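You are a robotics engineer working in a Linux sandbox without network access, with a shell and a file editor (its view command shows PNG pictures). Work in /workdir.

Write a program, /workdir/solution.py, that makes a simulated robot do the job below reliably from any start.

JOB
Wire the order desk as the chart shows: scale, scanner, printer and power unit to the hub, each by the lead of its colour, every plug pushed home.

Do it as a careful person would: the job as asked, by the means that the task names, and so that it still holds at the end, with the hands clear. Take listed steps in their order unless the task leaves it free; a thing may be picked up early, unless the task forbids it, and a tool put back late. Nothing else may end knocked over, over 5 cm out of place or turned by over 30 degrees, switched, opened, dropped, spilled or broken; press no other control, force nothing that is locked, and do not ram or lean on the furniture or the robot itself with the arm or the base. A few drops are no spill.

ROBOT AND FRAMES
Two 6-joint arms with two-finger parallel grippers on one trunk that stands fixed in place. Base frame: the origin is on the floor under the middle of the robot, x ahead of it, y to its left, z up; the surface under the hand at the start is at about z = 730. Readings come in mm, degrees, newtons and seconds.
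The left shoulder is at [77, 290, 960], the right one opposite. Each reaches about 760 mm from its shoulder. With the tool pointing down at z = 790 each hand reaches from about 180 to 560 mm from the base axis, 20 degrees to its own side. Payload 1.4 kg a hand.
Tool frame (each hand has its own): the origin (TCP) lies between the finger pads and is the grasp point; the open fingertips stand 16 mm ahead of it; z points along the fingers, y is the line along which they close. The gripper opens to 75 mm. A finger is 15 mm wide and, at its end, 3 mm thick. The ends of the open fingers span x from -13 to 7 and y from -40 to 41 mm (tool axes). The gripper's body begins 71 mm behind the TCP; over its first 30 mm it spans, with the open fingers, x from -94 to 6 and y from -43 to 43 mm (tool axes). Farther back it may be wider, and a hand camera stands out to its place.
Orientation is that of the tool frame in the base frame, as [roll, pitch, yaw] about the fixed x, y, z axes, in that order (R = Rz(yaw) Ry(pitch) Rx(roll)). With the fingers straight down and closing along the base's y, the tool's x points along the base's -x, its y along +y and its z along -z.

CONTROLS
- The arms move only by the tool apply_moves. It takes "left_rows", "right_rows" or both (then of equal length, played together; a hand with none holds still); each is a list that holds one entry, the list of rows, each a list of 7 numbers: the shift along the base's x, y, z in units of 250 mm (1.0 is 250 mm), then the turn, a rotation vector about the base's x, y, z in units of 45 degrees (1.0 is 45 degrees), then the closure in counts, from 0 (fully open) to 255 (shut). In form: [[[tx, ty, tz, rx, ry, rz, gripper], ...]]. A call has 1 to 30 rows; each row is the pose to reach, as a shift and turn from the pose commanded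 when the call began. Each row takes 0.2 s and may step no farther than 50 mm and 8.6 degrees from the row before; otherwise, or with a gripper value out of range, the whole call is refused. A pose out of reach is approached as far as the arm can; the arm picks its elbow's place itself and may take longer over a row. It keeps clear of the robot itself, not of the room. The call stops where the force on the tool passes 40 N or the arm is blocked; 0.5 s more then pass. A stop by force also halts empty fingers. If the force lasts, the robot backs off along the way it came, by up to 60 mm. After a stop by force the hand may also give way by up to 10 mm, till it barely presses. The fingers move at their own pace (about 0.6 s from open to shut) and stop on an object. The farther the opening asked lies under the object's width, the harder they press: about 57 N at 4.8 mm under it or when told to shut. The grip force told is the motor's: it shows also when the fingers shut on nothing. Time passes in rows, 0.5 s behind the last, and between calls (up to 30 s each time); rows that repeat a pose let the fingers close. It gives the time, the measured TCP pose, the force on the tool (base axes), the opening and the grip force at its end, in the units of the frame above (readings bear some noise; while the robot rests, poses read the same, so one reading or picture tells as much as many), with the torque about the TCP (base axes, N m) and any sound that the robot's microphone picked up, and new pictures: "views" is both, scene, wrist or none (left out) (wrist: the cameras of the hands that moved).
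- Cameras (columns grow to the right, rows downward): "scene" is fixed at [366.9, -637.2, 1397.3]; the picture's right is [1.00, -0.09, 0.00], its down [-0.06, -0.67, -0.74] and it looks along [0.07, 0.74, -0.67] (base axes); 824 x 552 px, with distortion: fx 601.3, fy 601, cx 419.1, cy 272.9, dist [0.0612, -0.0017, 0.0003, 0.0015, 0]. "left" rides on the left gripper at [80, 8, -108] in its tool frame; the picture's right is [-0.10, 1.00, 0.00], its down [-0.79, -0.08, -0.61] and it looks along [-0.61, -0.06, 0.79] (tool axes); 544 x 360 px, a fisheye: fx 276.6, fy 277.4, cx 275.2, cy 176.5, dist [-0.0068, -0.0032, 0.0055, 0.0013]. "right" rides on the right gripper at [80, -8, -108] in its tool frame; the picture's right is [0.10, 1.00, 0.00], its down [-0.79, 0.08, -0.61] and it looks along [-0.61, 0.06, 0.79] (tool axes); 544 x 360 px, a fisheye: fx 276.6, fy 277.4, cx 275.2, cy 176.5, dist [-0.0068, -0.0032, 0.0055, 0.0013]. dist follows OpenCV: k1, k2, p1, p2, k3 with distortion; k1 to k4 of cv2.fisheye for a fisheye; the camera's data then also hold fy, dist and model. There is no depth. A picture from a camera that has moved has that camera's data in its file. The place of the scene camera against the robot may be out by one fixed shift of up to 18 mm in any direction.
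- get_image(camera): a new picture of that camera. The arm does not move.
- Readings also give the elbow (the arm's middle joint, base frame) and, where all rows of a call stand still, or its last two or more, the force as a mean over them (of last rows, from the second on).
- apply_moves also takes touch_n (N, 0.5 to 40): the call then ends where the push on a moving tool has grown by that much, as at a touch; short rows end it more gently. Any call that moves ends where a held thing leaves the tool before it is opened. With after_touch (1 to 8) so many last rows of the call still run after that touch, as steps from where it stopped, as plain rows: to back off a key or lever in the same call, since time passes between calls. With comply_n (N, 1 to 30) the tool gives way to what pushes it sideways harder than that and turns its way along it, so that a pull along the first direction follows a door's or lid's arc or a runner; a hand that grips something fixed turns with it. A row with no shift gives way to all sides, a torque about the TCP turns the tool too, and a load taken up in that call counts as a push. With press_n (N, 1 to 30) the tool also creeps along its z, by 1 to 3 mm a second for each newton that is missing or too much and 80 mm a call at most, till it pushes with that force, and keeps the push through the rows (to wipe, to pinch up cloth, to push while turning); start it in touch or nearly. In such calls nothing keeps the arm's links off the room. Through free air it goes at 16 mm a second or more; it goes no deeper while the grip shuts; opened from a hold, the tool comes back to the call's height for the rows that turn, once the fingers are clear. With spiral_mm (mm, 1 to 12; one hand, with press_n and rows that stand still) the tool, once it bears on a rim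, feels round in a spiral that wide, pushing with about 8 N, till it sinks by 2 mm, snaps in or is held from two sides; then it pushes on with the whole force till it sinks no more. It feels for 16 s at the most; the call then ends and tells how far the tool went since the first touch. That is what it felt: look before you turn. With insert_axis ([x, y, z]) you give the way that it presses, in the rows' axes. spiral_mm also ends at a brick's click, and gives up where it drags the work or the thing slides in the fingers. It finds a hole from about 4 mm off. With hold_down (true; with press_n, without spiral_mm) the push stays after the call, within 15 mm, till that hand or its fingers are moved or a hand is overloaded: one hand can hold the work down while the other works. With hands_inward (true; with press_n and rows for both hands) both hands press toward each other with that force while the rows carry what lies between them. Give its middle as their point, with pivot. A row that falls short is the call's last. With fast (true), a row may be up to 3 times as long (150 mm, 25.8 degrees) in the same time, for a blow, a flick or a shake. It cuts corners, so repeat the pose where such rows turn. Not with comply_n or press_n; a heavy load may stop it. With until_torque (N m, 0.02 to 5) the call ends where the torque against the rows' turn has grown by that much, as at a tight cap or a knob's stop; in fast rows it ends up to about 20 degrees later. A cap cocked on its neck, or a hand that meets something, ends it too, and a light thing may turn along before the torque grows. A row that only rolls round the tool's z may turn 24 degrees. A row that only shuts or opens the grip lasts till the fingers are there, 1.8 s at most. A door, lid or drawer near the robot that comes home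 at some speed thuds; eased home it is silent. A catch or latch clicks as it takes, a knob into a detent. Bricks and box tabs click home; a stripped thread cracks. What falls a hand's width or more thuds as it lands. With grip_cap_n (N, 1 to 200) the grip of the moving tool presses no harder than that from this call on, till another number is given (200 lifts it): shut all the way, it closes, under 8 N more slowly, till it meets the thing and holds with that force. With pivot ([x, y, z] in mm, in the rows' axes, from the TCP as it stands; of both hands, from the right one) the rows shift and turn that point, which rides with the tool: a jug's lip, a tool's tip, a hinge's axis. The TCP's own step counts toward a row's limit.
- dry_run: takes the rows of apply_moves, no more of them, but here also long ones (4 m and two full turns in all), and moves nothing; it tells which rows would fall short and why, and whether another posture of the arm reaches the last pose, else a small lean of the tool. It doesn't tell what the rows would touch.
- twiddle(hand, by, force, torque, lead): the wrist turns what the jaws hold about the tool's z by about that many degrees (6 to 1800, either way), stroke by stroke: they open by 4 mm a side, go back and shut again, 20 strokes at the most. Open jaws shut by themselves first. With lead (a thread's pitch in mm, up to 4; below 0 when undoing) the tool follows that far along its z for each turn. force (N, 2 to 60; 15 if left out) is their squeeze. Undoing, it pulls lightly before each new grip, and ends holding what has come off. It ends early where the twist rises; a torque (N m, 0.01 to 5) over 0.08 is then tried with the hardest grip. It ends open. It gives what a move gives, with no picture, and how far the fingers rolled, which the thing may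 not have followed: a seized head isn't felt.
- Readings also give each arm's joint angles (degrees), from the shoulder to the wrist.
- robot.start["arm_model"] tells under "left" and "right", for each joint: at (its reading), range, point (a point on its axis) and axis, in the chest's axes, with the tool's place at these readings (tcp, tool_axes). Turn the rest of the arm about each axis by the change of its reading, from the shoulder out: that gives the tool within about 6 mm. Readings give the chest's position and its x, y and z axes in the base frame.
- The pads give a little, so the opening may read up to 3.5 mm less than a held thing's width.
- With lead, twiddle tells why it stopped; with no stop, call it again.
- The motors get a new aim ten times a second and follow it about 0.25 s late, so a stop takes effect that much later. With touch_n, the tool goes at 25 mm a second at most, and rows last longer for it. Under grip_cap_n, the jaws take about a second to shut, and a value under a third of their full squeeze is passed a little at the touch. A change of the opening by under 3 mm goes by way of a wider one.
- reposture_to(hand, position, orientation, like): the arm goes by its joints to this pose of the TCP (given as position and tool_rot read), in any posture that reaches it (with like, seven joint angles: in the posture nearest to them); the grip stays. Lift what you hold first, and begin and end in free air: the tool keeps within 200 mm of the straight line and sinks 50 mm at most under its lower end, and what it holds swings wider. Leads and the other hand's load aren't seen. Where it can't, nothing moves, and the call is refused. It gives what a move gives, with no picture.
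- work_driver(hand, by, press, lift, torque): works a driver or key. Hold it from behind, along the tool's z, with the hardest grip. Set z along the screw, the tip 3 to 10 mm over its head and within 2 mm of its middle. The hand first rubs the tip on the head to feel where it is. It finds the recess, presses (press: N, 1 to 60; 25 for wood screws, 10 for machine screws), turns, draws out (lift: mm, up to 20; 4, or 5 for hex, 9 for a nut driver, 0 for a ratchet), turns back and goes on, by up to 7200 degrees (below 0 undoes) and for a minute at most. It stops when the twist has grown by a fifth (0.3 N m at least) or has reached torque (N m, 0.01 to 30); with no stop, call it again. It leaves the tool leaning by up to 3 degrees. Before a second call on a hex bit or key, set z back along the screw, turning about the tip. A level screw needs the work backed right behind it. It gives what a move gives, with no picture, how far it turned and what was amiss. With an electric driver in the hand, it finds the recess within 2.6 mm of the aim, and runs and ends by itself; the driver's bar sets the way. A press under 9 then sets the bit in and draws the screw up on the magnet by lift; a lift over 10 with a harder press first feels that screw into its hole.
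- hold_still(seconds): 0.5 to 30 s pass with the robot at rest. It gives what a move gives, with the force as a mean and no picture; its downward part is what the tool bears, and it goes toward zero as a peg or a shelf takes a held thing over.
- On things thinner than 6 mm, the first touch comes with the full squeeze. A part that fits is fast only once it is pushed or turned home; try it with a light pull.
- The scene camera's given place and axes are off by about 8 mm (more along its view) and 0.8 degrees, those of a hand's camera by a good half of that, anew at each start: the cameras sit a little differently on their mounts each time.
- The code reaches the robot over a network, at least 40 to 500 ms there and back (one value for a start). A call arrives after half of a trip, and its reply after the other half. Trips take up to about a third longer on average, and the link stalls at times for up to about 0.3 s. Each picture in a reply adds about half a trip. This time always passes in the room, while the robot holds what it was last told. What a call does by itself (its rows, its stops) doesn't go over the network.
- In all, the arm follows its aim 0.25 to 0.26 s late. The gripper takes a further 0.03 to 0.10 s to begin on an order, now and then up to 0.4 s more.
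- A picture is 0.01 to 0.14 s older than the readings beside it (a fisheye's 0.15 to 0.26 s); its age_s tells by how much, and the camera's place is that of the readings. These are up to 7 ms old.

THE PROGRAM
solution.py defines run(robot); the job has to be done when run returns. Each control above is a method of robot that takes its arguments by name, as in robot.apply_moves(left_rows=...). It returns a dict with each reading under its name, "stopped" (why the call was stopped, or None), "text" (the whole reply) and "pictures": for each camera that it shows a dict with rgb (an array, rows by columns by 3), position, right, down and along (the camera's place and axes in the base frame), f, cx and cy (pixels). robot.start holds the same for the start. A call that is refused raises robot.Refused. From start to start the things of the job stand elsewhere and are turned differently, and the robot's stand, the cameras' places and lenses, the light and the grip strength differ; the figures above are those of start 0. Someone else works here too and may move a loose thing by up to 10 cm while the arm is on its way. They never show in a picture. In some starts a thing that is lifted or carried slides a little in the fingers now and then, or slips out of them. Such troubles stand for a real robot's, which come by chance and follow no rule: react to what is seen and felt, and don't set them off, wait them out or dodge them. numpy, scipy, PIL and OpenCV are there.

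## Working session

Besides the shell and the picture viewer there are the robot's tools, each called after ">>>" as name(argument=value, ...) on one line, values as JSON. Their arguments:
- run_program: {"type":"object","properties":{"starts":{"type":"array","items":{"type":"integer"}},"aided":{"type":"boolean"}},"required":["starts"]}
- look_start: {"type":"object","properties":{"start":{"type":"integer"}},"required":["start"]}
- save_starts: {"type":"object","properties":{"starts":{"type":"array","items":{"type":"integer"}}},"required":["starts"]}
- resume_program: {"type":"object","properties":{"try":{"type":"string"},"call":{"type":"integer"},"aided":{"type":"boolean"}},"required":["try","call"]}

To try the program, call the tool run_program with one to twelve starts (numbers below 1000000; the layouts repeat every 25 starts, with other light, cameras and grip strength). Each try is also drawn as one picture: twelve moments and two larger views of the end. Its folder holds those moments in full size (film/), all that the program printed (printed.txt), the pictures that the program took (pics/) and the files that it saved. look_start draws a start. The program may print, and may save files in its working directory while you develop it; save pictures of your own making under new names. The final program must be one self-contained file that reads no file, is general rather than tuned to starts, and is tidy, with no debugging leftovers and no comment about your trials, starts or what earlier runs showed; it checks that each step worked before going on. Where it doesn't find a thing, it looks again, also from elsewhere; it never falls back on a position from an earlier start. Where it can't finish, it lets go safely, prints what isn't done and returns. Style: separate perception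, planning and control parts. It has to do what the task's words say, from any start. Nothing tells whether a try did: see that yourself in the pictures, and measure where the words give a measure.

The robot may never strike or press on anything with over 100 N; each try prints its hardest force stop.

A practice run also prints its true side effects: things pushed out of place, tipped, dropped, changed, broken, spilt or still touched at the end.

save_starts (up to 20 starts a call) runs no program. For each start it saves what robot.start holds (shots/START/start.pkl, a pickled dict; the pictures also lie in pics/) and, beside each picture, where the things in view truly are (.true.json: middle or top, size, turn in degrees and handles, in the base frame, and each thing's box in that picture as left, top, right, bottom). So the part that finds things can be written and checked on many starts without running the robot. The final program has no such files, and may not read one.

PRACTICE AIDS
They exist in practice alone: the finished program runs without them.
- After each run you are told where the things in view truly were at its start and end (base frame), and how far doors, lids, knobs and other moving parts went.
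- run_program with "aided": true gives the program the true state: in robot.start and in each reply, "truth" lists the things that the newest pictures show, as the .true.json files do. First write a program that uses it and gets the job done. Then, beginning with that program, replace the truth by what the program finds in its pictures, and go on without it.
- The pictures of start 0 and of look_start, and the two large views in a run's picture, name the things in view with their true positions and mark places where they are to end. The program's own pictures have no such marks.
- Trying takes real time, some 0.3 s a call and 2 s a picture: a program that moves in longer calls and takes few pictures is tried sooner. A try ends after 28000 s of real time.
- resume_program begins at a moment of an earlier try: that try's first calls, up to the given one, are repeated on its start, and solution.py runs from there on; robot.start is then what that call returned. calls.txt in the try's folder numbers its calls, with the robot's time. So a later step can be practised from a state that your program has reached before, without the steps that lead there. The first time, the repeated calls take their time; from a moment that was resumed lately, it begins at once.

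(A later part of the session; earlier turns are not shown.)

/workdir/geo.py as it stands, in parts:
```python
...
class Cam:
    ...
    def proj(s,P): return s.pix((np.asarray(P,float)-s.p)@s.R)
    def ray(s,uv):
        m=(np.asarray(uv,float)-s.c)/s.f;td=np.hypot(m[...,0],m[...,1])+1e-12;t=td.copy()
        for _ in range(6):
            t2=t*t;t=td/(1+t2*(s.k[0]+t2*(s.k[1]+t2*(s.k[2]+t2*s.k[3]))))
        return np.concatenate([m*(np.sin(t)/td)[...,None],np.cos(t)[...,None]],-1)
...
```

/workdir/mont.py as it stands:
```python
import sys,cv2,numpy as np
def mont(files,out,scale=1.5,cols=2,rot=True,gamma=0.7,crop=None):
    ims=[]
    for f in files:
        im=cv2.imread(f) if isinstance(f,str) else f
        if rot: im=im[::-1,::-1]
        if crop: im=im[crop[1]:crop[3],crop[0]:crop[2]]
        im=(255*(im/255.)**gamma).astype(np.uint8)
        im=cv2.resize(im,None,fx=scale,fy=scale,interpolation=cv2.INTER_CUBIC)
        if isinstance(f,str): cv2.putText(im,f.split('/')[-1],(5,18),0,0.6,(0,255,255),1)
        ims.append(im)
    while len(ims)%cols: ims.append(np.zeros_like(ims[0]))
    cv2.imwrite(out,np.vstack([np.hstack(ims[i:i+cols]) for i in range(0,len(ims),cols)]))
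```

View /workdir/v/a.png

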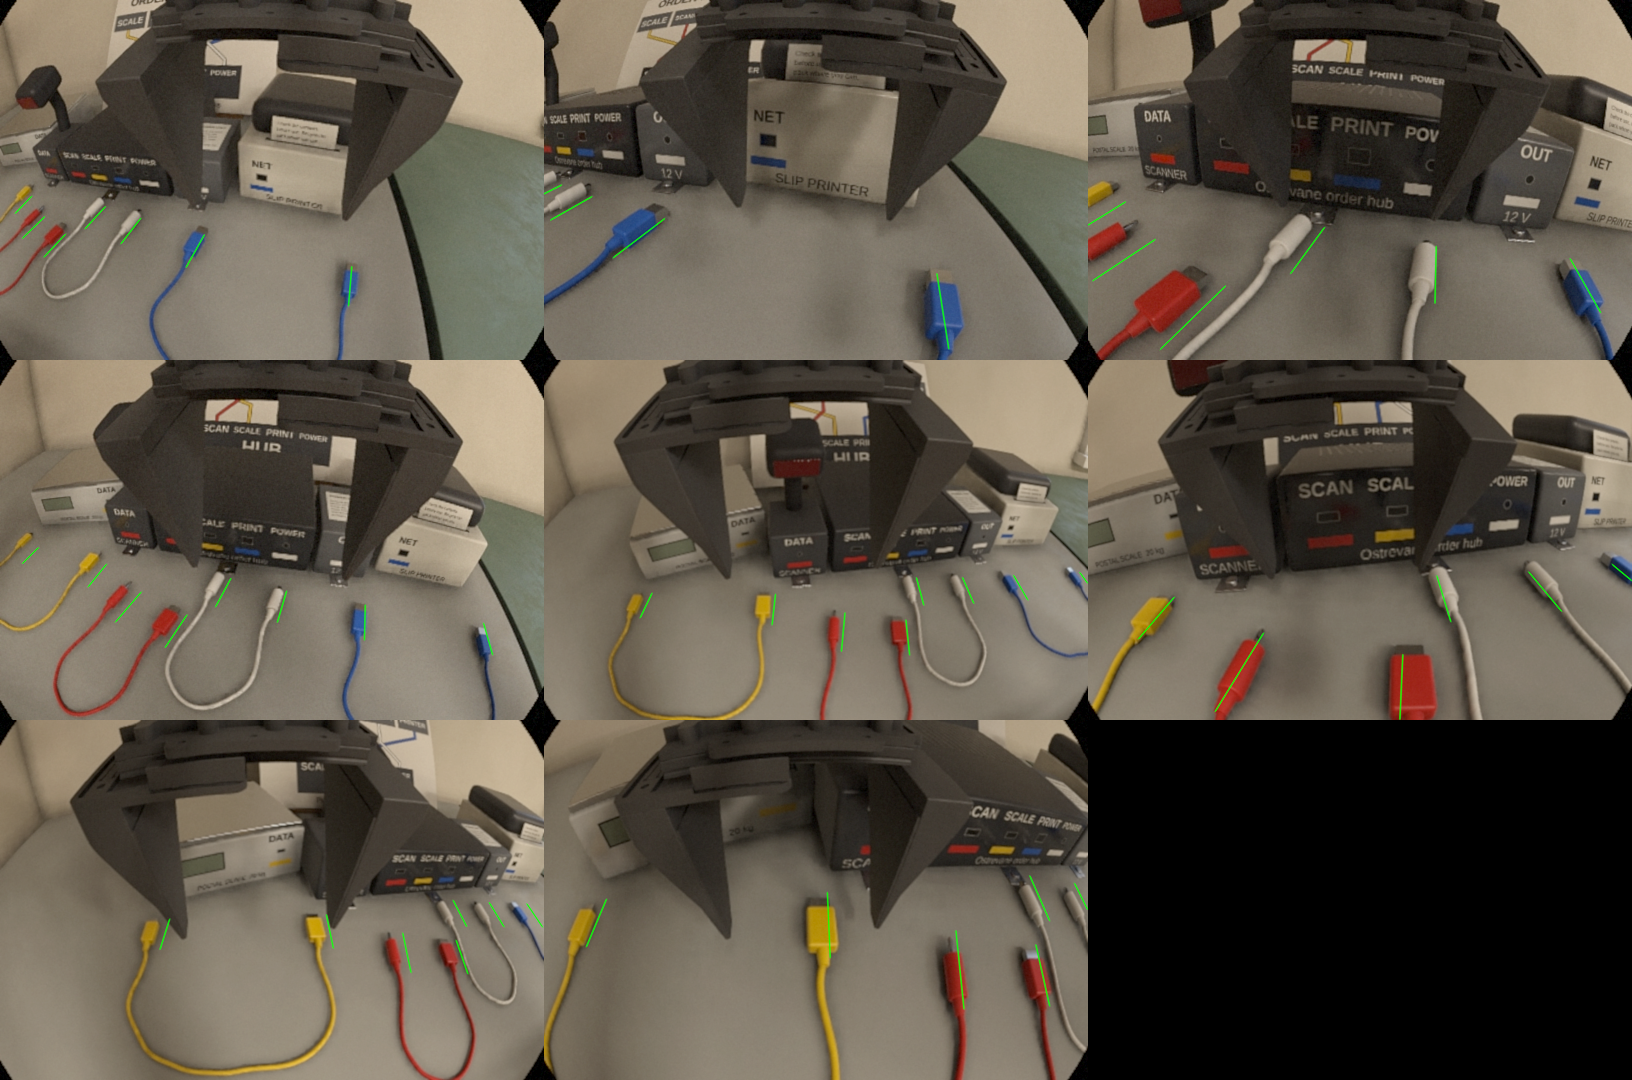

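```bash
cd /workdir; cat > dev.py <<'EOF'
import numpy as np, pickle, os, sys
from scipy.spatial.transform import Rotation as Rot
R0=np.diag([-1.,1,-1])
def ori(yaw,tilt,roll=0):
    return Rot.from_euler('ZYX',[yaw,-tilt,roll],degrees=True).as_matrix()@R0
LOG=[]
class Arm:
    def __init__(s,robot,h):
        s.r=robot;s.h=h;s.sync(robot.start);s.g=0 if robot.start[h+'_finger_gap']>70 else 255
    def sync(s,o):
        s.p=np.array(o[s.h+'_position'],float);s.R=Rot.from_euler('xyz',o[s.h+'_tool_rot'],degrees=True).as_matrix()
    def go(s,p,R=None,g=None,step=30,hold=2,**kw):
        if g is not None:s.g=g
        if R is None:R=s.R
        d=np.array(p,float)-s.p;w=Rot.from_matrix(R@s.R.T).as_rotvec(degrees=True)
        n=int(max(1,np.ceil(np.linalg.norm(d)/step),np.ceil(np.linalg.norm(w)/7)))
        rows=[[*(d*(i+1)/n/250),*(w*(i+1)/n/45),s.g] for i in range(n)]
        rows+= [rows[-1]]*hold
        o=s.r.apply_moves(**{s.h+'_rows':[[[float(x) for x in r] for r in rows]]},**kw)
        s.p=np.array(p,float);s.R=R
        if o['stopped']: s.sync(o)
        print(s.h,'cmd',np.round(p,1),'->',o[s.h+'_position'],o[s.h+'_tool_rot'],'F',o[s.h+'_contact_force'],'gap',o[s.h+'_finger_gap'],o[s.h+'_grip_force'],o['stopped'])
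        extra=[l for l in o['text'].split('\n') if not l.startswith(('left','right','chest','time'))]
        if extra: print('    ',extra)
        LOG.append(o)
        return o
def save(): pickle.dump(LOG,open('out.pkl','wb'))
EOF
cat > solution.py <<'EOF'
import sys;sys.path.insert(0,'/workdir')
from dev import *
def run(robot):
    L=Arm(robot,'left');Rr=Arm(robot,'right')
    L.go([300,330,950],ori(0,20))
    Rr.go([400,-200,860],ori(0,30))
    rng=np.random.default_rng(0)
    for y in [-260,-230,-200,-170,-140,-100,-70,-40,-10,20,50,80]:
        for k in range(2):
            Rr.go([rng.uniform(470,505),y+rng.uniform(-10,10),rng.uniform(772,795)],ori(rng.uniform(-15,15)+(10 if y>-50 else 0),rng.uniform(27,38),rng.uniform(-5,5)),views='wrist')
    Rr.go([400,-100,900],ori(0,20))
    Rr.go([330,-280,900],ori(0,0))
    for g in [0,60,120,160,190,210,225,255]:
        Rr.go([330,-280,900],g=g,hold=4,views='wrist')
    Rr.go([300,-280,950],ori(0,10),g=0)
    L.go([400,200,860],ori(0,30))
    for y in [30,60,90,120,160,190,220,260,290,320,360]:
        for k in range(2):
            L.go([rng.uniform(465,490)+(30 if y>280 else 0),y+rng.uniform(-10,10),rng.uniform(772,795)],ori(rng.uniform(-15,15)+(10 if y>250 else -5),rng.uniform(29,38),rng.uniform(-5,5)),views='wrist')
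    L.go([400,300,900],ori(0,20))
    L.go([330,300,900],ori(0,0))
    for g in [0,60,120,160,190,210,225,255]:
        L.go([330,300,900],g=g,hold=4,views='wrist')
    L.go([478,240,775],ori(-5,30),g=140,views='wrist')
    L.go([478,240,755],views='wrist')
    L.go([478,240,730],step=3,touch_n=4,views='wrist')
    L.go(L.p+[0,0,1.5])
    L.go(L.p,g=255,hold=5,views='wrist')
    L.go(L.p+[0,0,35],views='both')
    L.go([480,130,790],ori(0,30),views='wrist')
    L.go([490,80,785],ori(0,30),views='both')
    Rr.go([430,-120,800],ori(50,30),views='wrist')
    Rr.go([470,-30,780],ori(70,35),views='both')
    save()
EOF
```

```text
(no output)
```

>>> run_program(starts=[0])

```text
start 0: the program ran to its end; ended at 160 s after 80 calls; force stops 0; side effects: yellow lead b is still touched; picture: runs/004_start0/film.png
truly, at the start (base frame, mm): red lead middle [350.0, 150.0, 733.0]; red plug middle [445.0, 164.0, 736.0], turned -104.0 degrees; red plug middle [426.0, 95.0, 735.0], turned -103.0 degrees; yellow lead middle [396.0, 335.0, 732.0]; yellow plug middle [500.0, 415.0, 734.0], turned -95.0 degrees; yellow plug middle [486.0, 239.0, 735.0], turned -95.0 degrees; blue lead middle [348.0, -180.0, 732.0]; blue plug middle [433.0, -283.0, 736.0], turned -99.0 degrees; blue plug middle [462.0, -109.0, 736.0], turned -99.0 degrees; white lead middle [397.0, 35.0, 733.0]; white plug middle [477.0, -14.0, 736.0], turned -99.0 degrees; white plug middle [489.0, 56.0, 736.0], turned -100.0 degrees; slip printer middle [635.0, -228.0, 794.0], turned -97.0 degrees
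truly, at the end (base frame, mm): red lead middle [350.0, 150.0, 733.0]; red plug middle [445.0, 164.0, 736.0], turned -104.0 degrees; red plug middle [426.0, 95.0, 735.0], turned -103.0 degrees; yellow lead middle [422.0, 218.0, 743.0]; yellow plug middle [493.0, 387.0, 734.0], turned -38.0 degrees; yellow plug middle [494.0, 88.0, 771.0], turned -93.0 degrees; blue lead middle [348.0, -180.0, 732.0]; blue plug middle [433.0, -283.0, 736.0], turned -99.0 degrees; blue plug middle [462.0, -109.0, 736.0], turned -99.0 degrees; white lead middle [397.0, 35.0, 733.0]; white plug middle [477.0, -14.0, 736.0], turned -99.0 degrees; white plug middle [489.0, 56.0, 736.0], turned -100.0 degrees; slip printer middle [635.0, -228.0, 794.0], turned -97.0 degrees; postal scale middle [660.0, 344.0, 767.0], turned -76.0 degrees; wiring chart middle [861.0, 50.0, 868.0], turned -90.0 degrees
one
left cmd [400 300 900] -> [398.4, 299.9, 897.5] [179.7, 19.7, -179.6] F [0.0, 0.3, -1.3] gap 75.1 0.1 None
left cmd [330 300 900] -> [331.2, 299.0, 899.9] [179.8, 0.0, -179.9] F [-1.8, 1.1, -0.8] gap 75.1 0.0 None
left cmd [330 300 900] -> [331.3, 299.0, 899.9] [179.8, 0.1, -179.9] F [-0.8, -0.6, -0.2] gap 75.1 0.1 None
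left cmd [330 300 900] -> [331.4, 299.2, 900.0] [179.8, 0.1, -179.8] F [-1.7, -0.5, -0.2] gap 57.0 0.0 None
left cmd [330 300 900] -> [331.5, 299.3, 900.0] [179.8, 0.1, -179.8] F [-1.1, 0.7, 0.3] gap 40.0 0.1 None
left cmd [330 300 900] -> [331.5, 299.3, 900.0] [179.8, 0.1, -179.8] F [-1.1, 1.1, -0.8] gap 28.1 0.0 None
left cmd [330 300 900] -> [331.6, 299.4, 900.0] [179.8, 0.1, -179.8] F [0.3, 0.4, -0.2] gap 18.9 0.0 None
left cmd [330 300 900] -> [331.6, 299.5, 900.0] [179.8, 0.1, -179.8] F [1.4, -0.5, -0.7] gap 12.9 0.0 None
left cmd [330 300 900] -> [331.6, 299.5, 900.0] [179.8, 0.1, -179.8] F [0.2, -0.6, 0.0] gap 8.1 0.1 None
left cmd [330 300 900] -> [331.5, 299.5, 900.0] [179.8, 0.1, -179.8] F [0.1, -0.4, -0.3] gap 0.0 43.8 None
left cmd [478 240 775] -> [480.6, 239.2, 776.1] [-179.9, 30.2, 175.1] F [0.3, -0.1, -0.6] gap 34.0 0.1 None
left cmd [478 240 755] -> [481.3, 239.3, 756.9] [-179.9, 30.2, 175.2] F [1.3, 0.0, 0.6] gap 34.0 0.1 None
left cmd [478 240 730] -> [481.0, 240.1, 747.8] [-179.9, 30.4, 175.2] F [-0.3, 0.3, -0.9] gap 34.0 0.1 stopped in row 6 (left hand): the force on the tool changed by as much as was asked; the commanded pose now lies on the row's line, as far along as the tool got
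     ["stopped in row 6 (left hand): the force on the tool changed by as much as was asked; the commanded pose now lies on the row's line, as far along as the tool got"]
left cmd [481.  240.1 749.3] -> [480.9, 240.0, 747.9] [-179.9, 30.3, 175.2] F [0.8, -0.4, -0.4] gap 34.0 0.2 None
left cmd [481.  240.1 749.3] -> [481.0, 240.5, 748.1] [-180.0, 30.3, 175.2] F [1.1, 0.5, -0.9] gap 15.9 56.6 None
left cmd [481.  240.1 784.3] -> [475.5, 240.1, 781.5] [179.9, 29.6, 175.1] F [-0.3, 0.5, -0.9] gap 15.9 56.7 None
left cmd [480 130 790] -> [475.4, 130.2, 790.1] [179.7, 29.8, 179.6] F [0.1, 1.1, -0.2] gap 15.9 56.9 None
left cmd [490  80 785] -> [486.8, 82.3, 786.0] [179.8, 29.8, 179.6] F [-1.0, 1.5, -0.5] gap 15.9 56.4 None
right cmd [ 430 -120  800] -> [429.9, -122.3, 801.9] [-180.0, 29.6, -130.6] F [-0.9, -0.3, 0.2] gap 75.1 0.0 None
right cmd [470 -30 780] -> [472.1, -32.6, 780.7] [-179.6, 35.0, -110.2] F [-1.4, -0.8, 0.1] gap 75.1 0.2 None
```

```bash
cd /workdir; python3 -c "
from mont import *;import pickle
out=pickle.load(open('runs/004_start0/out.pkl','rb'))
P=[(i,c,p) for i,o in enumerate(out) for c,p in o['pictures'].items()]
print([(i,c) for i,c,p in P][-20:])
sel=[p['rgb'][...,::-1] for i,c,p in P if c!='scene'][-9:]
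mont([sel[i] for i in (2,3,4,6,7,8)],'v/a.png')
print(out[-1]['pictures']['scene'].keys())
cv2.imwrite('v/b.png',out[-1]['pictures']['scene']['rgb'][...,::-1])
"
```

```text
[(62, 'left'), (63, 'left'), (64, 'left'), (65, 'left'), (66, 'left'), (67, 'left'), (68, 'left'), (69, 'left'), (70, 'left'), (71, 'left'), (72, 'left'), (74, 'left'), (75, 'scene'), (75, 'left'), (76, 'left'), (77, 'scene'), (77, 'left'), (78, 'right'), (79, 'scene'), (79, 'right')]
dict_keys(['position', 'right', 'down', 'along', 'f', 'cx', 'cy', 'fy', 'dist', 'model', 'age_s', 'rgb'])
```

View /workdir/v/a.png

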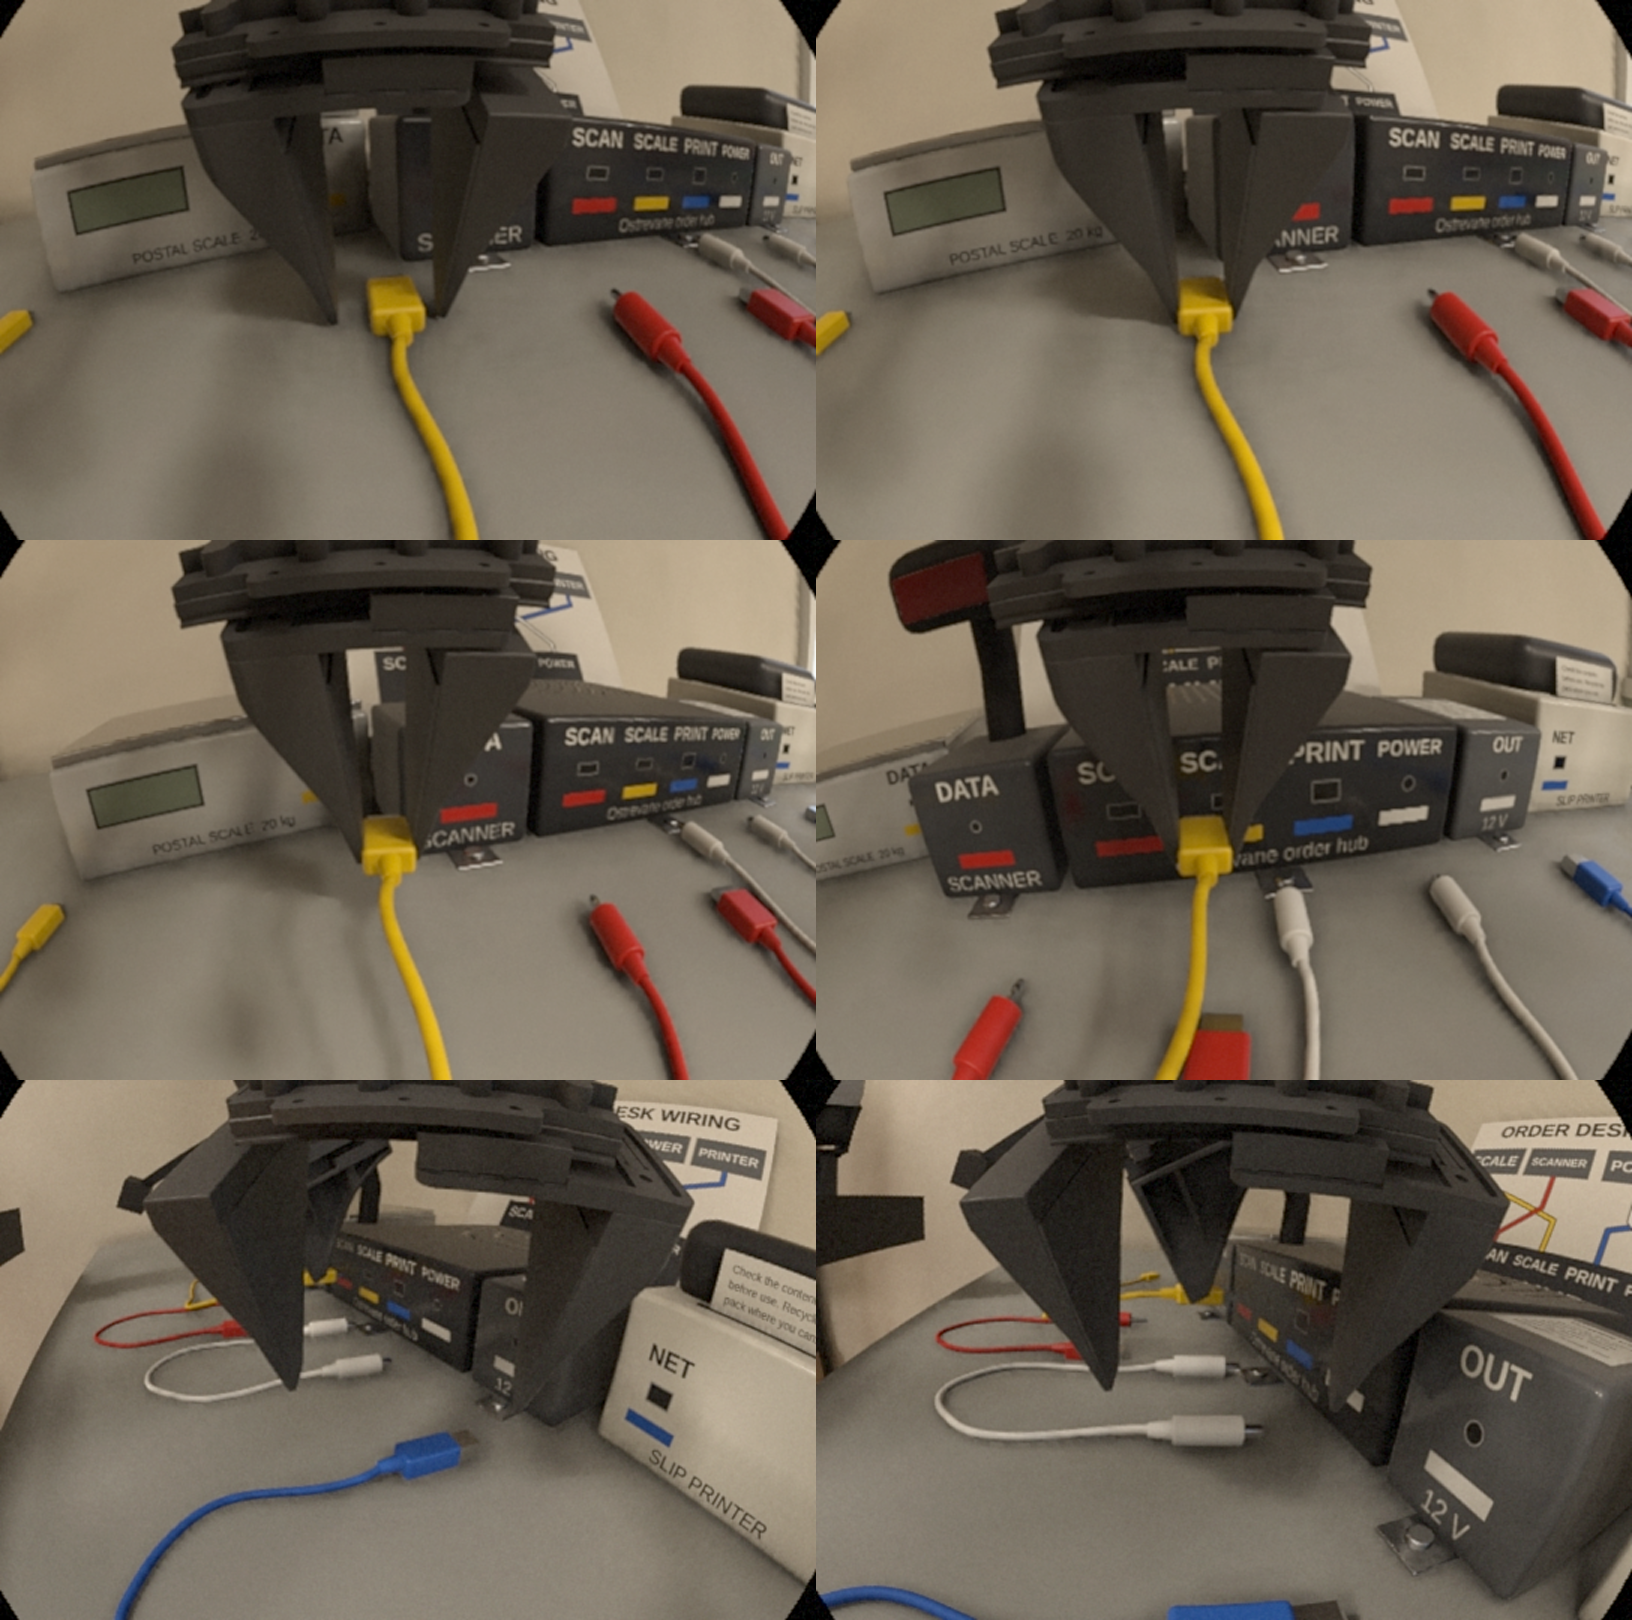

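View /workdir/v/b.png

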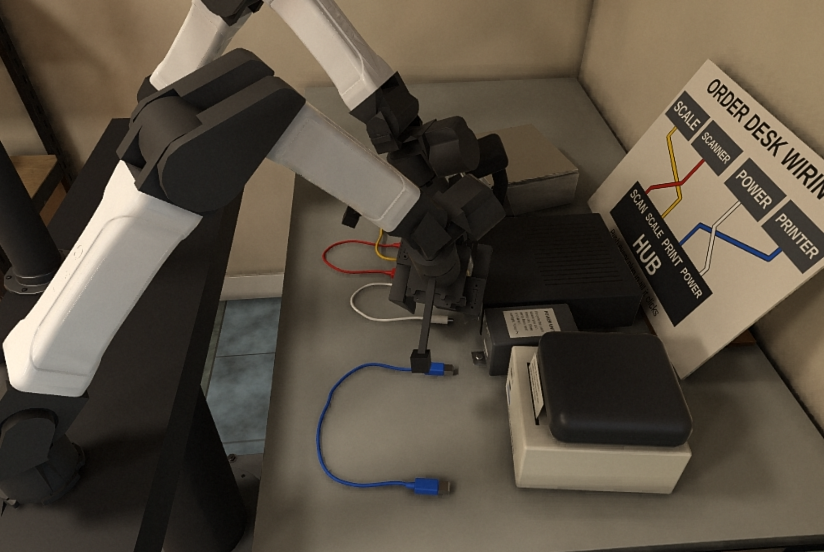

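```bash
cd /workdir; fc-list 2>/dev/null | head; find / -name "*.ttf" 2>/dev/null | head; cat > ba0.py <<'EOF'
from geo import *;import pickle
from scipy.optimize import least_squares
out=pickle.load(open('runs/004_start0/out.pkl','rb'))
P=[(i,c,p) for i,o in enumerate(out) for c,p in o['pictures'].items() if c!='scene' and o[c+'_position'][2]<830]
def blobs(rgb):
    f=cv2.GaussianBlur(rgb.astype(np.float32),(0,0),0.7);r,g,b=f[...,0],f[...,1],f[...,2]
    M={'r':(r>1.9*g)&(r>50),'y':(g>2.0*b)&(r<1.6*g)&(g>50),'b':(b>1.5*r)&(b>40)}
    res=[]
    for k,m in M.items():
        n,lab,st,ce=cv2.connectedComponentsWithStats(m.astype(np.uint8))
        for j in range(1,n):
            x,y,w,h,a=st[j]
            if a>20 and w>1.2*h and w<70: res.append((k,ce[j],a,w))
    return res
if __name__=='__main__':
  for i,c,p in P[::4]:
    cam=Cam(p)
    print(i,c,[(k,np.round((lambda d:cam.p+d*(548-cam.p[0])/d[0])(cam.R@cam.ray(u)))[1:].tolist()) for k,u,a,w in blobs(p['rgb'])])
EOF
python3 ba0.py
```

```text
2 right [('y', [-104.0, 851.0]), ('b', [-176.0, 762.0])]
6 right [('r', [141.0, 763.0]), ('y', [94.0, 761.0]), ('b', [-173.0, 761.0]), ('b', [47.0, 760.0])]
10 right [('y', [90.0, 763.0]), ('y', [-8.0, 865.0]), ('b', [-169.0, 759.0]), ('b', [42.0, 761.0])]
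14 right [('r', [139.0, 763.0]), ('r', [214.0, 766.0]), ('y', [90.0, 760.0]), ('b', [-169.0, 756.0]), ('b', [41.0, 758.0])]
18 right [('r', [212.0, 764.0]), ('y', [83.0, 758.0]), ('y', [612.0, 727.0]), ('y', [39.0, 872.0]), ('b', [-171.0, 753.0]), ('b', [39.0, 756.0])]
22 right [('r', [213.0, 761.0]), ('r', [212.0, 900.0]), ('y', [397.0, 689.0]), ('y', [86.0, 755.0]), ('y', [68.0, 871.0]), ('b', [-172.0, 750.0]), ('b', [35.0, 752.0])]
38 left [('r', [210.0, 751.0]), ('r', [139.0, 752.0]), ('y', [81.0, 753.0]), ('b', [26.0, 755.0]), ('b', [-159.0, 765.0])]
42 left [('r', [109.0, 585.0]), ('r', [125.0, 751.0]), ('r', [206.0, 749.0]), ('y', [75.0, 753.0]), ('b', [25.0, 754.0]), ('b', [-146.0, 765.0])]
46 left [('r', [196.0, 751.0]), ('r', [122.0, 752.0]), ('y', [250.0, 773.0]), ('y', [66.0, 753.0]), ('b', [28.0, 754.0]), ('b', [-135.0, 764.0])]
50 left [('r', [195.0, 751.0]), ('r', [122.0, 753.0]), ('y', [77.0, 754.0]), ('y', [225.0, 857.0]), ('b', [32.0, 755.0])]
54 left [('r', [195.0, 752.0]), ('r', [124.0, 753.0]), ('r', [188.0, 884.0]), ('y', [80.0, 754.0]), ('y', [279.0, 769.0])]
58 left [('r', [196.0, 748.0]), ('r', [128.0, 749.0]), ('r', [201.0, 879.0]), ('y', [86.0, 750.0]), ('y', [290.0, 768.0]), ('b', [46.0, 750.0])]
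72 left [('r', [121.0, 752.0]), ('y', [76.0, 752.0]), ('b', [32.0, 752.0])]
77 left [('r', [88.0, 571.0]), ('r', [203.0, 749.0]), ('r', [123.0, 750.0]), ('y', [248.0, 769.0]), ('b', [25.0, 753.0]), ('b', [-149.0, 764.0])]
```

```bash
cd /workdir; cat > ba1.py <<'EOF'
from ba0 import *
X0={'hr':('r',[548,130,755]),'hy':('y',[548,83,755]),'hb':('b',[548,36,755]),'sr':('r',[548,205,755]),'pb':('b',[570,-170,755]),'cy':('y',[590,280,755])}
names=list(X0);obs=[];cams=[Cam(p) for i,c,p in P];tcp=[np.array(out[i][c+'_position']) for i,c,p in P]
for j,(i,c,p) in enumerate(P):
    B=blobs(p['rgb'])
    for n,(k,X) in X0.items():
        u=cams[j].proj(X);cand=[(np.linalg.norm(b[1]-u),b) for b in B if b[0]==k]
        if not cand: continue
        d,b=min(cand,key=lambda t:t[0])
        ww=np.linalg.norm(cams[j].proj(np.add(X,[0,13,0]))-cams[j].proj(np.add(X,[0,-13,0])))
        if d<28 and b[3]>0.85*ww: obs.append((j,names.index(n),b[1]))
print(len(obs),len(P))
def pose(j,x):
    D=Rot.from_rotvec(x[:3],degrees=True).as_matrix()
    return tcp[j]+D@(cams[j].p-tcp[j])+x[3:],D@cams[j].R
def res(x):
    X=x[:18].reshape(6,3);E=x[18:].reshape(-1,6);r=[]
    ps=[pose(j,E[j]) for j in range(len(P))]
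    for j,n,u in obs: r+=list((cams[j].pix((X[n]-ps[j][0])@ps[j][1])-u)/0.5)
    return np.r_[r,(E/[2,2,2,3,3,3]).ravel()]
x0=np.r_[np.array([X0[n][1] for n in names],float).ravel(),np.zeros(6*len(P))]
s=least_squares(res,x0,loss='soft_l1',max_nfev=40)
print(dict(zip(names,np.round(s.x[:18].reshape(6,3),1).tolist())))
E=s.x[18:].reshape(-1,6)
for j,(i,c,p) in enumerate(P): print(i,c,np.round(E[j],1),sum(o[0]==j for o in obs))
print(np.round(np.percentile(abs(s.fun[:2*len(obs)])*.5,[50,90,99]),2))
pickle.dump((s.x[:18].reshape(6,3),[pose(j,E[j]) for j in range(len(P))]),open('ba1.pkl','wb'))
EOF
time python3 ba1.py
```

```text
206 55
{'hr': [536.4, 124.4, 757.5], 'hy': [537.1, 78.6, 757.6], 'hb': [537.6, 31.8, 757.7], 'sr': [535.7, 196.3, 757.1], 'pb': [560.8, -173.3, 756.7], 'cy': [593.2, 271.3, 755.5]}
2 right [-0.6  0.3 -0.8  0.1 -0.5 -0.3] 1
3 right [-0.8 -0.4  1.   0.9 -1.2 -1.6] 5
4 right [-0.9 -0.2 -2.1  0.4 -1.6 -0. ] 1
5 right [ 0. -0. -0.  0. -0. -0.] 0
6 right [-1.2 -1.5  1.4  1.4 -4.3 -1.1] 6
7 right [-1.4 -0.7  1.1  0.8 -4.   0.2] 5
8 right [-2.  -0.6  0.6 -0.1 -1.2  0.4] 3
9 right [-1.7 -1.   1.4  0.4 -3.1  0.8] 5
10 right [-2.4 -0.2  0.2  1.   0.1 -0.4] 3
11 right [-2.  -0.7  1.4  0.5 -1.   0.4] 5
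12 right [-2.2 -0.8  0.9  1.1 -1.8  0.4] 4
13 right [-2.5  0.2  0.2  0.2 -1.3 -0.3] 3
14 right [-2.5 -0.2  0.9  3.3 -0.7 -1.2] 5
15 right [-2.2 -0.7  1.7  3.1  0.5 -1.1] 5
16 right [-2.5 -0.7  1.3  3.6 -0.7 -1.6] 4
17 right [-2.3  0.4  1.8  3.5  1.  -1.8] 4
18 right [-2.7  0.1  1.6  3.5 -1.5 -2.1] 3
19 right [-2.6  0.3  1.8  3.7  1.2 -2.2] 4
20 right [-3.3  0.2  0.3  4.4 -0.3 -2. ] 4
21 right [-2.8 -0.2  1.6  4.   0.2 -2.5] 5
22 right [-2.9  0.   1.4  4.2 -1.2 -2.7] 4
23 right [-2.8  1.   1.9  5.3  0.8 -3.3] 5
24 right [-4.   0.9 -0.9 -0.4 -1.7 -1.2] 3
25 right [-4.2  0.4 -1.1  1.8  0.6 -2.3] 3
38 left [ 0.6  0.4 -1.   1.7  1.8 -0.9] 4
39 left [ 0.5  0.5 -0.9  2.1  2.3 -0.9] 3
40 left [ 0.  -0.2 -2.2  0.1  4.  -0.2] 5
41 left [ 0.1 -0.1 -1.9  0.9  5.2 -0.9] 4
42 left [-0.  -0.2 -2.5  1.3  4.9 -0.3] 5
43 left [ 1.1  0.2  0.3  1.7  2.3 -1.2] 4
44 left [ 0.   0.3 -2.4  1.8  1.8  0.1] 6
45 left [-0.3  0.3 -2.2 -0.6  3.   0.7] 4
46 left [-0.5  0.3 -1.7 -3.2  3.7  2. ] 5
47 left [-0.6 -0.4 -2.5 -0.   1.4  0.8] 4
48 left [-1.  -0.1 -2.7 -1.2  1.6  0.7] 4
49 left [-0.6 -0.6 -2.1 -0.7  4.1  0.8] 4
50 left [-0.4 -0.5 -2.8 -0.6  1.7  1. ] 4
51 left [-0.4 -0.7 -2.3 -0.2  2.7  0.7] 5
52 left [-0.8 -0.2 -2.9 -0.7  1.9  0.6] 4
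53 left [-0.5  0.1 -1.4 -0.9  1.6  0.2] 3
54 left [-0.8 -0.3 -2.7 -0.4  0.3  0.7] 3
55 left [-1.  -0.4 -2.6 -0.2  0.2  1.1] 2
56 left [-1.1 -0.2 -3.  -0.2 -0.   1. ] 3
57 left [-1.1 -0.3 -2.7 -0.2 -0.   0.9] 3
58 left [-1.5 -0.8 -2.8 -0.2 -0.8  1.7] 4
59 left [-0.4  0.1 -0.4 -1.   1.3  0.4] 2
70 left [-0.9 -0.8 -2.   0.1  0.6  0.8] 3
71 left [-1.1 -0.7 -2.2  0.   0.7  0.8] 3
72 left [-1.1 -0.7 -2.3 -0.1  0.5  0.8] 3
74 left [-1.  -0.8 -2.3 -0.   0.6  0.8] 3
75 left [-1.1 -0.5 -2.4 -0.3  2.   0.6] 4
76 left [-0.5 -0.  -2.1 -0.4  2.9  0.8] 5
77 left [ 0.1 -0.5 -1.7  0.3  4.6  0.1] 4
78 right [-1.7 -0.6  1.4 -0.  -3.2  0.2] 5
79 right [ 1.4 -1.  -6.1  1.  -0.3  0.3] 1
[ 0.15  1.13 15.95]
real	0m25.423s
user	0m30.102s
sys	0m0.240s
```

```bash
cd /workdir; cat > ba2.py <<'EOF'
from ba0 import *
X,poses=pickle.load(open('ba1.pkl','rb'))
for j,(i,c,p) in enumerate(P): pass
cams=[Cam(p) for i,c,p in P]
for cam,(p,R) in zip(cams,poses): cam.p=p;cam.R=R
# face: origin(x,y), yaw, y-range, z-range
F={'hub':([537.3,55],0.7,(-105,105),(0,85)),'scanner':([535.7,196.3],0.7,(-40,40),(0,85)),'power':([538,-85],0.7,(-45,45),(0,85)),'printer':([560.8,-173.3],-7,(-125,35),(0,95)),'scale':([593.2,271.3],14,(-35,170),(0,85))}
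def grid(f,res):
    o,yaw,yr,zr=f;a=np.radians(yaw)
    y=np.arange(yr[1],yr[0],-res);z=np.arange(zr[1],zr[0],-res);Y,Z=np.meshgrid(y,z)
    return np.stack([o[0]-np.sin(a)*Y,o[1]+np.cos(a)*Y,730+Z],-1)
ims=[]
for n,f in F.items():
    G=grid(f,0.25);st=[]
    for cam,(i,c,p) in zip(cams,P):
        if np.linalg.norm(cam.p[:2]-f[0])>215 or i>60: continue
        u=cam.proj(G).astype(np.float32);st.append(cv2.remap(p['rgb'],u[...,0],u[...,1],cv2.INTER_CUBIC))
    m=np.percentile(st,70,axis=0) if n in('hub','scanner','power') else np.percentile(st,60,axis=0);print(n,len(st));ims.append(cv2.copyMakeBorder(m.astype(np.uint8),380-m.shape[0],0,0,0,0))
a=np.hstack(ims[:3]);b=np.hstack(ims[3:]);W=max(a.shape[1],b.shape[1])
M=np.vstack([cv2.copyMakeBorder(x,0,0,0,W-x.shape[1],0) for x in (a,b)])
cv2.imwrite('v/a.png',(255*(M[...,::-1]/255.)**.7).astype(np.uint8))
EOF
python3 ba2.py
```

```text
hub 19
scanner 21
power 16
printer 12
scale 3
```

View /workdir/v/a.png

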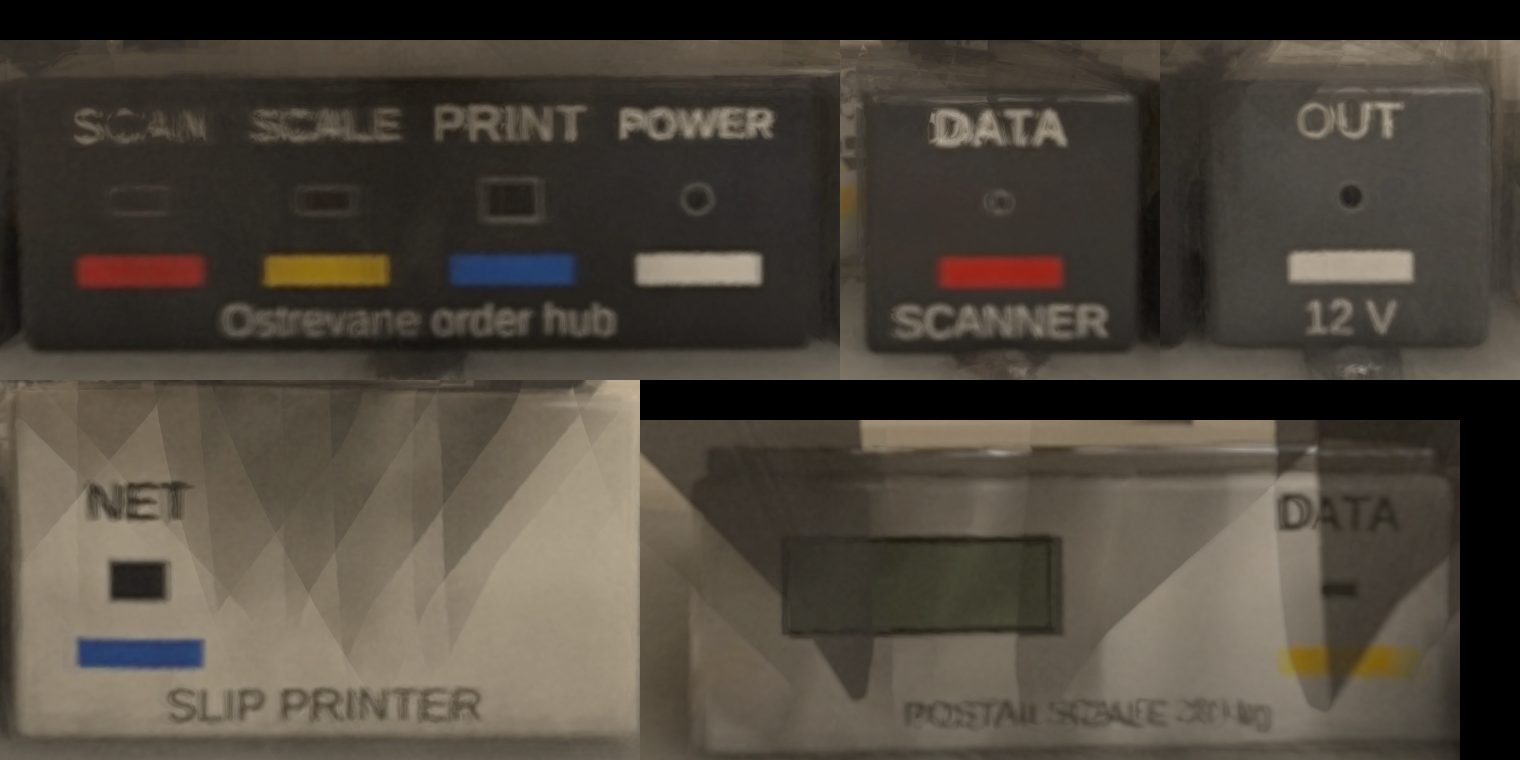

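```bash
cd /workdir; cat > kin.py <<'EOF'
import numpy as np
from scipy.spatial.transform import Rotation as Rot
class Kin:
    def __init__(s,start,h):
        m=start['arm_model'][h];k=[0,1,3,4,5,6]
        s.q0=np.array(m['at'])[k];s.pt=np.array(m['point'])[k]+start['chest position'];s.ax=np.array(m['axis'])[k];s.ax/=np.linalg.norm(s.ax,axis=1)[:,None]
        s.tcp=np.array(m['tcp'])+start['chest position'];s.R=Rot.from_matrix(np.array(m['tool_axes']).T).as_matrix()
    def fk(s,q):
        R=np.eye(3);t=np.zeros(3);A=[];Pp=[]
        for i in range(6):
            A.append(R@s.ax[i]);Pp.append(R@s.pt[i]+t)
            D=Rot.from_rotvec(s.ax[i]*np.radians(q[i]-s.q0[i])).as_matrix()
            t=t+R@(s.pt[i]-D@s.pt[i]);R=R@D
        p=R@s.tcp+t;A=np.array(A)
        J=np.vstack([np.cross(A,p-np.array(Pp)).T*np.pi/180,A.T])
        return p,R@s.R,J
    def ik(s,p,R,q):
        q=np.array(q,float)
        for _ in range(12):
            a,B,J=s.fk(q);q+=np.linalg.solve(J,np.r_[p-a,Rot.from_matrix(R@B.T).as_rotvec(degrees=True)])
        return q
EOF
python3 - <<'EOF'
import pickle,re,numpy as np
from kin import *
from dev import ori
st=pickle.load(open('shots/0/start.pkl','rb'));out=pickle.load(open('runs/004_start0/out.pkl','rb'))
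K={h:Kin(st,h) for h in('left','right')}
rng=np.random.default_rng(0);cm=[]
for y in [-260,-230,-200,-170,-140,-100,-70,-40,-10,20,50,80]:
    for k in range(2):
        cm.append(([rng.uniform(470,505),y+rng.uniform(-10,10),rng.uniform(772,795)],ori(rng.uniform(-15,15)+(10 if y>-50 else 0),rng.uniform(27,38),rng.uniform(-5,5))))
np.set_printoptions(precision=2,suppress=True,linewidth=200)
h='right';prev=None
for (p,R),o in zip(cm,out[2:]):
    q=np.array(o[h+'_joint angles'])[[0,1,3,4,5,6]]
    a,B,J=K[h].fk(q);Rm=Rot.from_euler('xyz',o[h+'_tool_rot'],degrees=True).as_matrix()
    qm=K[h].ik(o[h+'_position'],Rm,q);qc=K[h].ik(p,R,q)
    if prev is not None: print(a-o[h+'_position'],'moved',qm-prev,'lag',qc-qm)
    prev=qm
print(J)
EOF
```

```text
[-0.18  0.45 -0.04] moved [  0.77  -1.39   0.02   0.28  -6.16 -20.69] lag [-0.11 -0.43  0.29  0.05 -0.54 -0.69]
[0.2  0.14 0.17] moved [ 3.47  0.51 -3.39  3.48  9.45 20.58] lag [ 0.04  0.51 -0.58  0.75  0.14  0.2 ]
[0.07 0.33 0.29] moved [ 1.07  0.66  2.71 -0.52 -0.02  2.45] lag [ 0.17  0.22  0.08 -0.27  0.03  0.45]
[-0.17  0.3  -0.26] moved [  0.16  -0.8   -3.53   2.91 -13.8  -20.48] lag [ 0.11 -0.39 -0.57  0.65 -0.51 -0.42]
[-0.23 -0.01 -0.03] moved [ 2.37  3.67 -2.38  0.45  8.19  7.71] lag [ 0.2   0.15 -0.52  0.44  0.29  0.47]
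[-0.03  0.29  0.59] moved [ 7.47 -0.14 -4.54  7.62  9.51 16.01] lag [-0.07 -0.79  0.02  0.32  0.22  0.14]
[ 0.1  -0.11  0.36] moved [ -4.98   1.25  -1.17  -0.62 -13.89 -17.59] lag [-0.2   0.01  0.19  0.29 -0.27 -0.34]
[-0.14 -0.26  0.01] moved [11.4  -1.12  1.53  0.86 22.57 26.29] lag [ 0.13 -0.18  0.23  0.06  0.39  0.42]
[0.01 0.2  0.24] moved [ -5.11   1.22  -2.88   2.13 -12.49 -18.2 ] lag [ 0.    0.58 -0.24  0.09 -0.21 -0.12]
[-0.02  0.02  0.23] moved [ 3.34  3.19 -3.26 -0.28 -0.94  8.01] lag [ 0.06  0.68 -0.39 -0.41 -0.32  0.29]
[-0.33  0.25 -0.01] moved [ 3.72 -0.56  1.77 -1.43  7.78 15.02] lag [ 0.13 -0.33  0.05 -0.16  0.17  0.21]
[ 0.41 -0.15  0.64] moved [ 1.48  1.44 -4.23 -0.32 -4.34 -6.82] lag [ 0.15  0.63 -0.62  0.34 -0.23 -0.3 ]
[ 0.14 -0.    0.22] moved [-1.79  2.61 -6.05  4.51 -0.95 -3.23] lag [-0.11 -0.08 -0.28  0.68 -0.03 -0.27]
[ 0.04  0.51 -0.19] moved [  2.03   1.97  -5.56   5.82 -10.94 -17.18] lag [ 0.23  0.12  0.17  0.06 -0.09 -0.44]
[ 0.38 -0.25  0.48] moved [ -0.13   0.25   7.78 -16.05  -0.07  -0.01] lag [-0.33  0.16  0.69 -2.18 -0.21 -0.17]
[-0.15 -0.38 -0.53] moved [ 6.98  0.13 -7.99 13.87 10.22  7.74] lag [-0.04  0.41 -0.77  0.9   0.29  0.17]
[-0.21 -0.1   0.1 ] moved [-3.24  4.28 -4.41 -0.33 -3.74  4.04] lag [-0.03  0.36 -0.48  0.1  -0.04  0.42]
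[0.03 0.26 0.66] moved [  8.8    4.16 -11.1   16.56  20.07  23.99] lag [ 0.02  0.48 -0.29  0.12  0.28  0.2 ]
[-0.3  -0.09 -0.42] moved [-2.1   1.43 -3.88 -0.28 -0.44 -3.63] lag [-0.09  0.27  0.19 -0.61 -0.05 -0.28]
[ 0.67 -0.13  0.23] moved [  0.57   1.45  -4.1    1.66 -10.69 -12.33] lag [ 0.06  0.28 -0.15  0.07 -0.35 -0.48]
[-0.03  0.6   0.72] moved [-1.01  1.96  1.49 -6.16  1.58  4.63] lag [-0.23  0.23  0.44 -0.68  0.26 -0.07]
[-0.1  -0.02 -0.55] moved [ 2.68  3.06 -5.56 -0.47  0.41 -1.38] lag [ 0.2   0.02  0.57 -0.52  0.28 -0.21]
[0.23 0.04 0.29] moved [ 0.2   1.01 -3.36  2.78  1.83 -3.97] lag [ 0.09 -0.04  0.68 -0.53  0.1  -0.39]
[[-6.6  -2.15 -3.67 -2.79  1.72 -0.14]
 [ 7.77 -2.11 -3.6  -2.73 -2.28  0.75]
 [ 0.   -9.82 -5.73 -1.51  0.62 -0.03]
 [ 0.   -0.7  -0.7  -0.7  -0.62  0.59]
 [ 0.    0.71  0.71  0.71 -0.6   0.07]
 [ 1.    0.   -0.   -0.   -0.51 -0.8 ]]
```

```bash
cd /workdir; cat > solution.py <<'EOF'
import sys;sys.path.insert(0,'/workdir')
from dev import *
def run(robot):
    T={t['name']:t for t in robot.start['truth']}
    L=Arm(robot,'left');Rr=Arm(robot,'right')
    L.go([300,330,950],ori(0,20),views='both')
    Rr.go([300,-300,950],ori(0,20),views='both')
    for o in LOG: T.update({t['name']:t for t in o['truth']})
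    pr=np.array(T['slip printer']['centre']);sc=np.array(T['postal scale']['centre'])
    x=min(pr[0],sc[0])-100;yh=(pr[1]+sc[1])/2
    rng=np.random.default_rng(1)
    Rr.go([x-150,pr[1],860],ori(0,30),views='wrist')
    for y in np.linspace(pr[1]-40,yh+20,12):
        Rr.go([x-rng.uniform(35,70),y,rng.uniform(785,825)],ori(rng.uniform(-12,12),rng.uniform(38,48),rng.uniform(-5,5)),views='wrist')
    Rr.go([x-150,yh-100,900],ori(0,20),views='wrist')
    Rr.go([300,-300,950],ori(0,10))
    L.go([x-150,sc[1],860],ori(0,30),views='wrist')
    for y in np.linspace(sc[1]+40,yh-20,13):
        L.go([x-rng.uniform(35,70)+(15 if y>sc[1]-70 else 0),y,rng.uniform(785,825)],ori(rng.uniform(-12,12),rng.uniform(40,48),rng.uniform(-5,5)),views='wrist')
    save()
EOF
```

```text
(no output)
```

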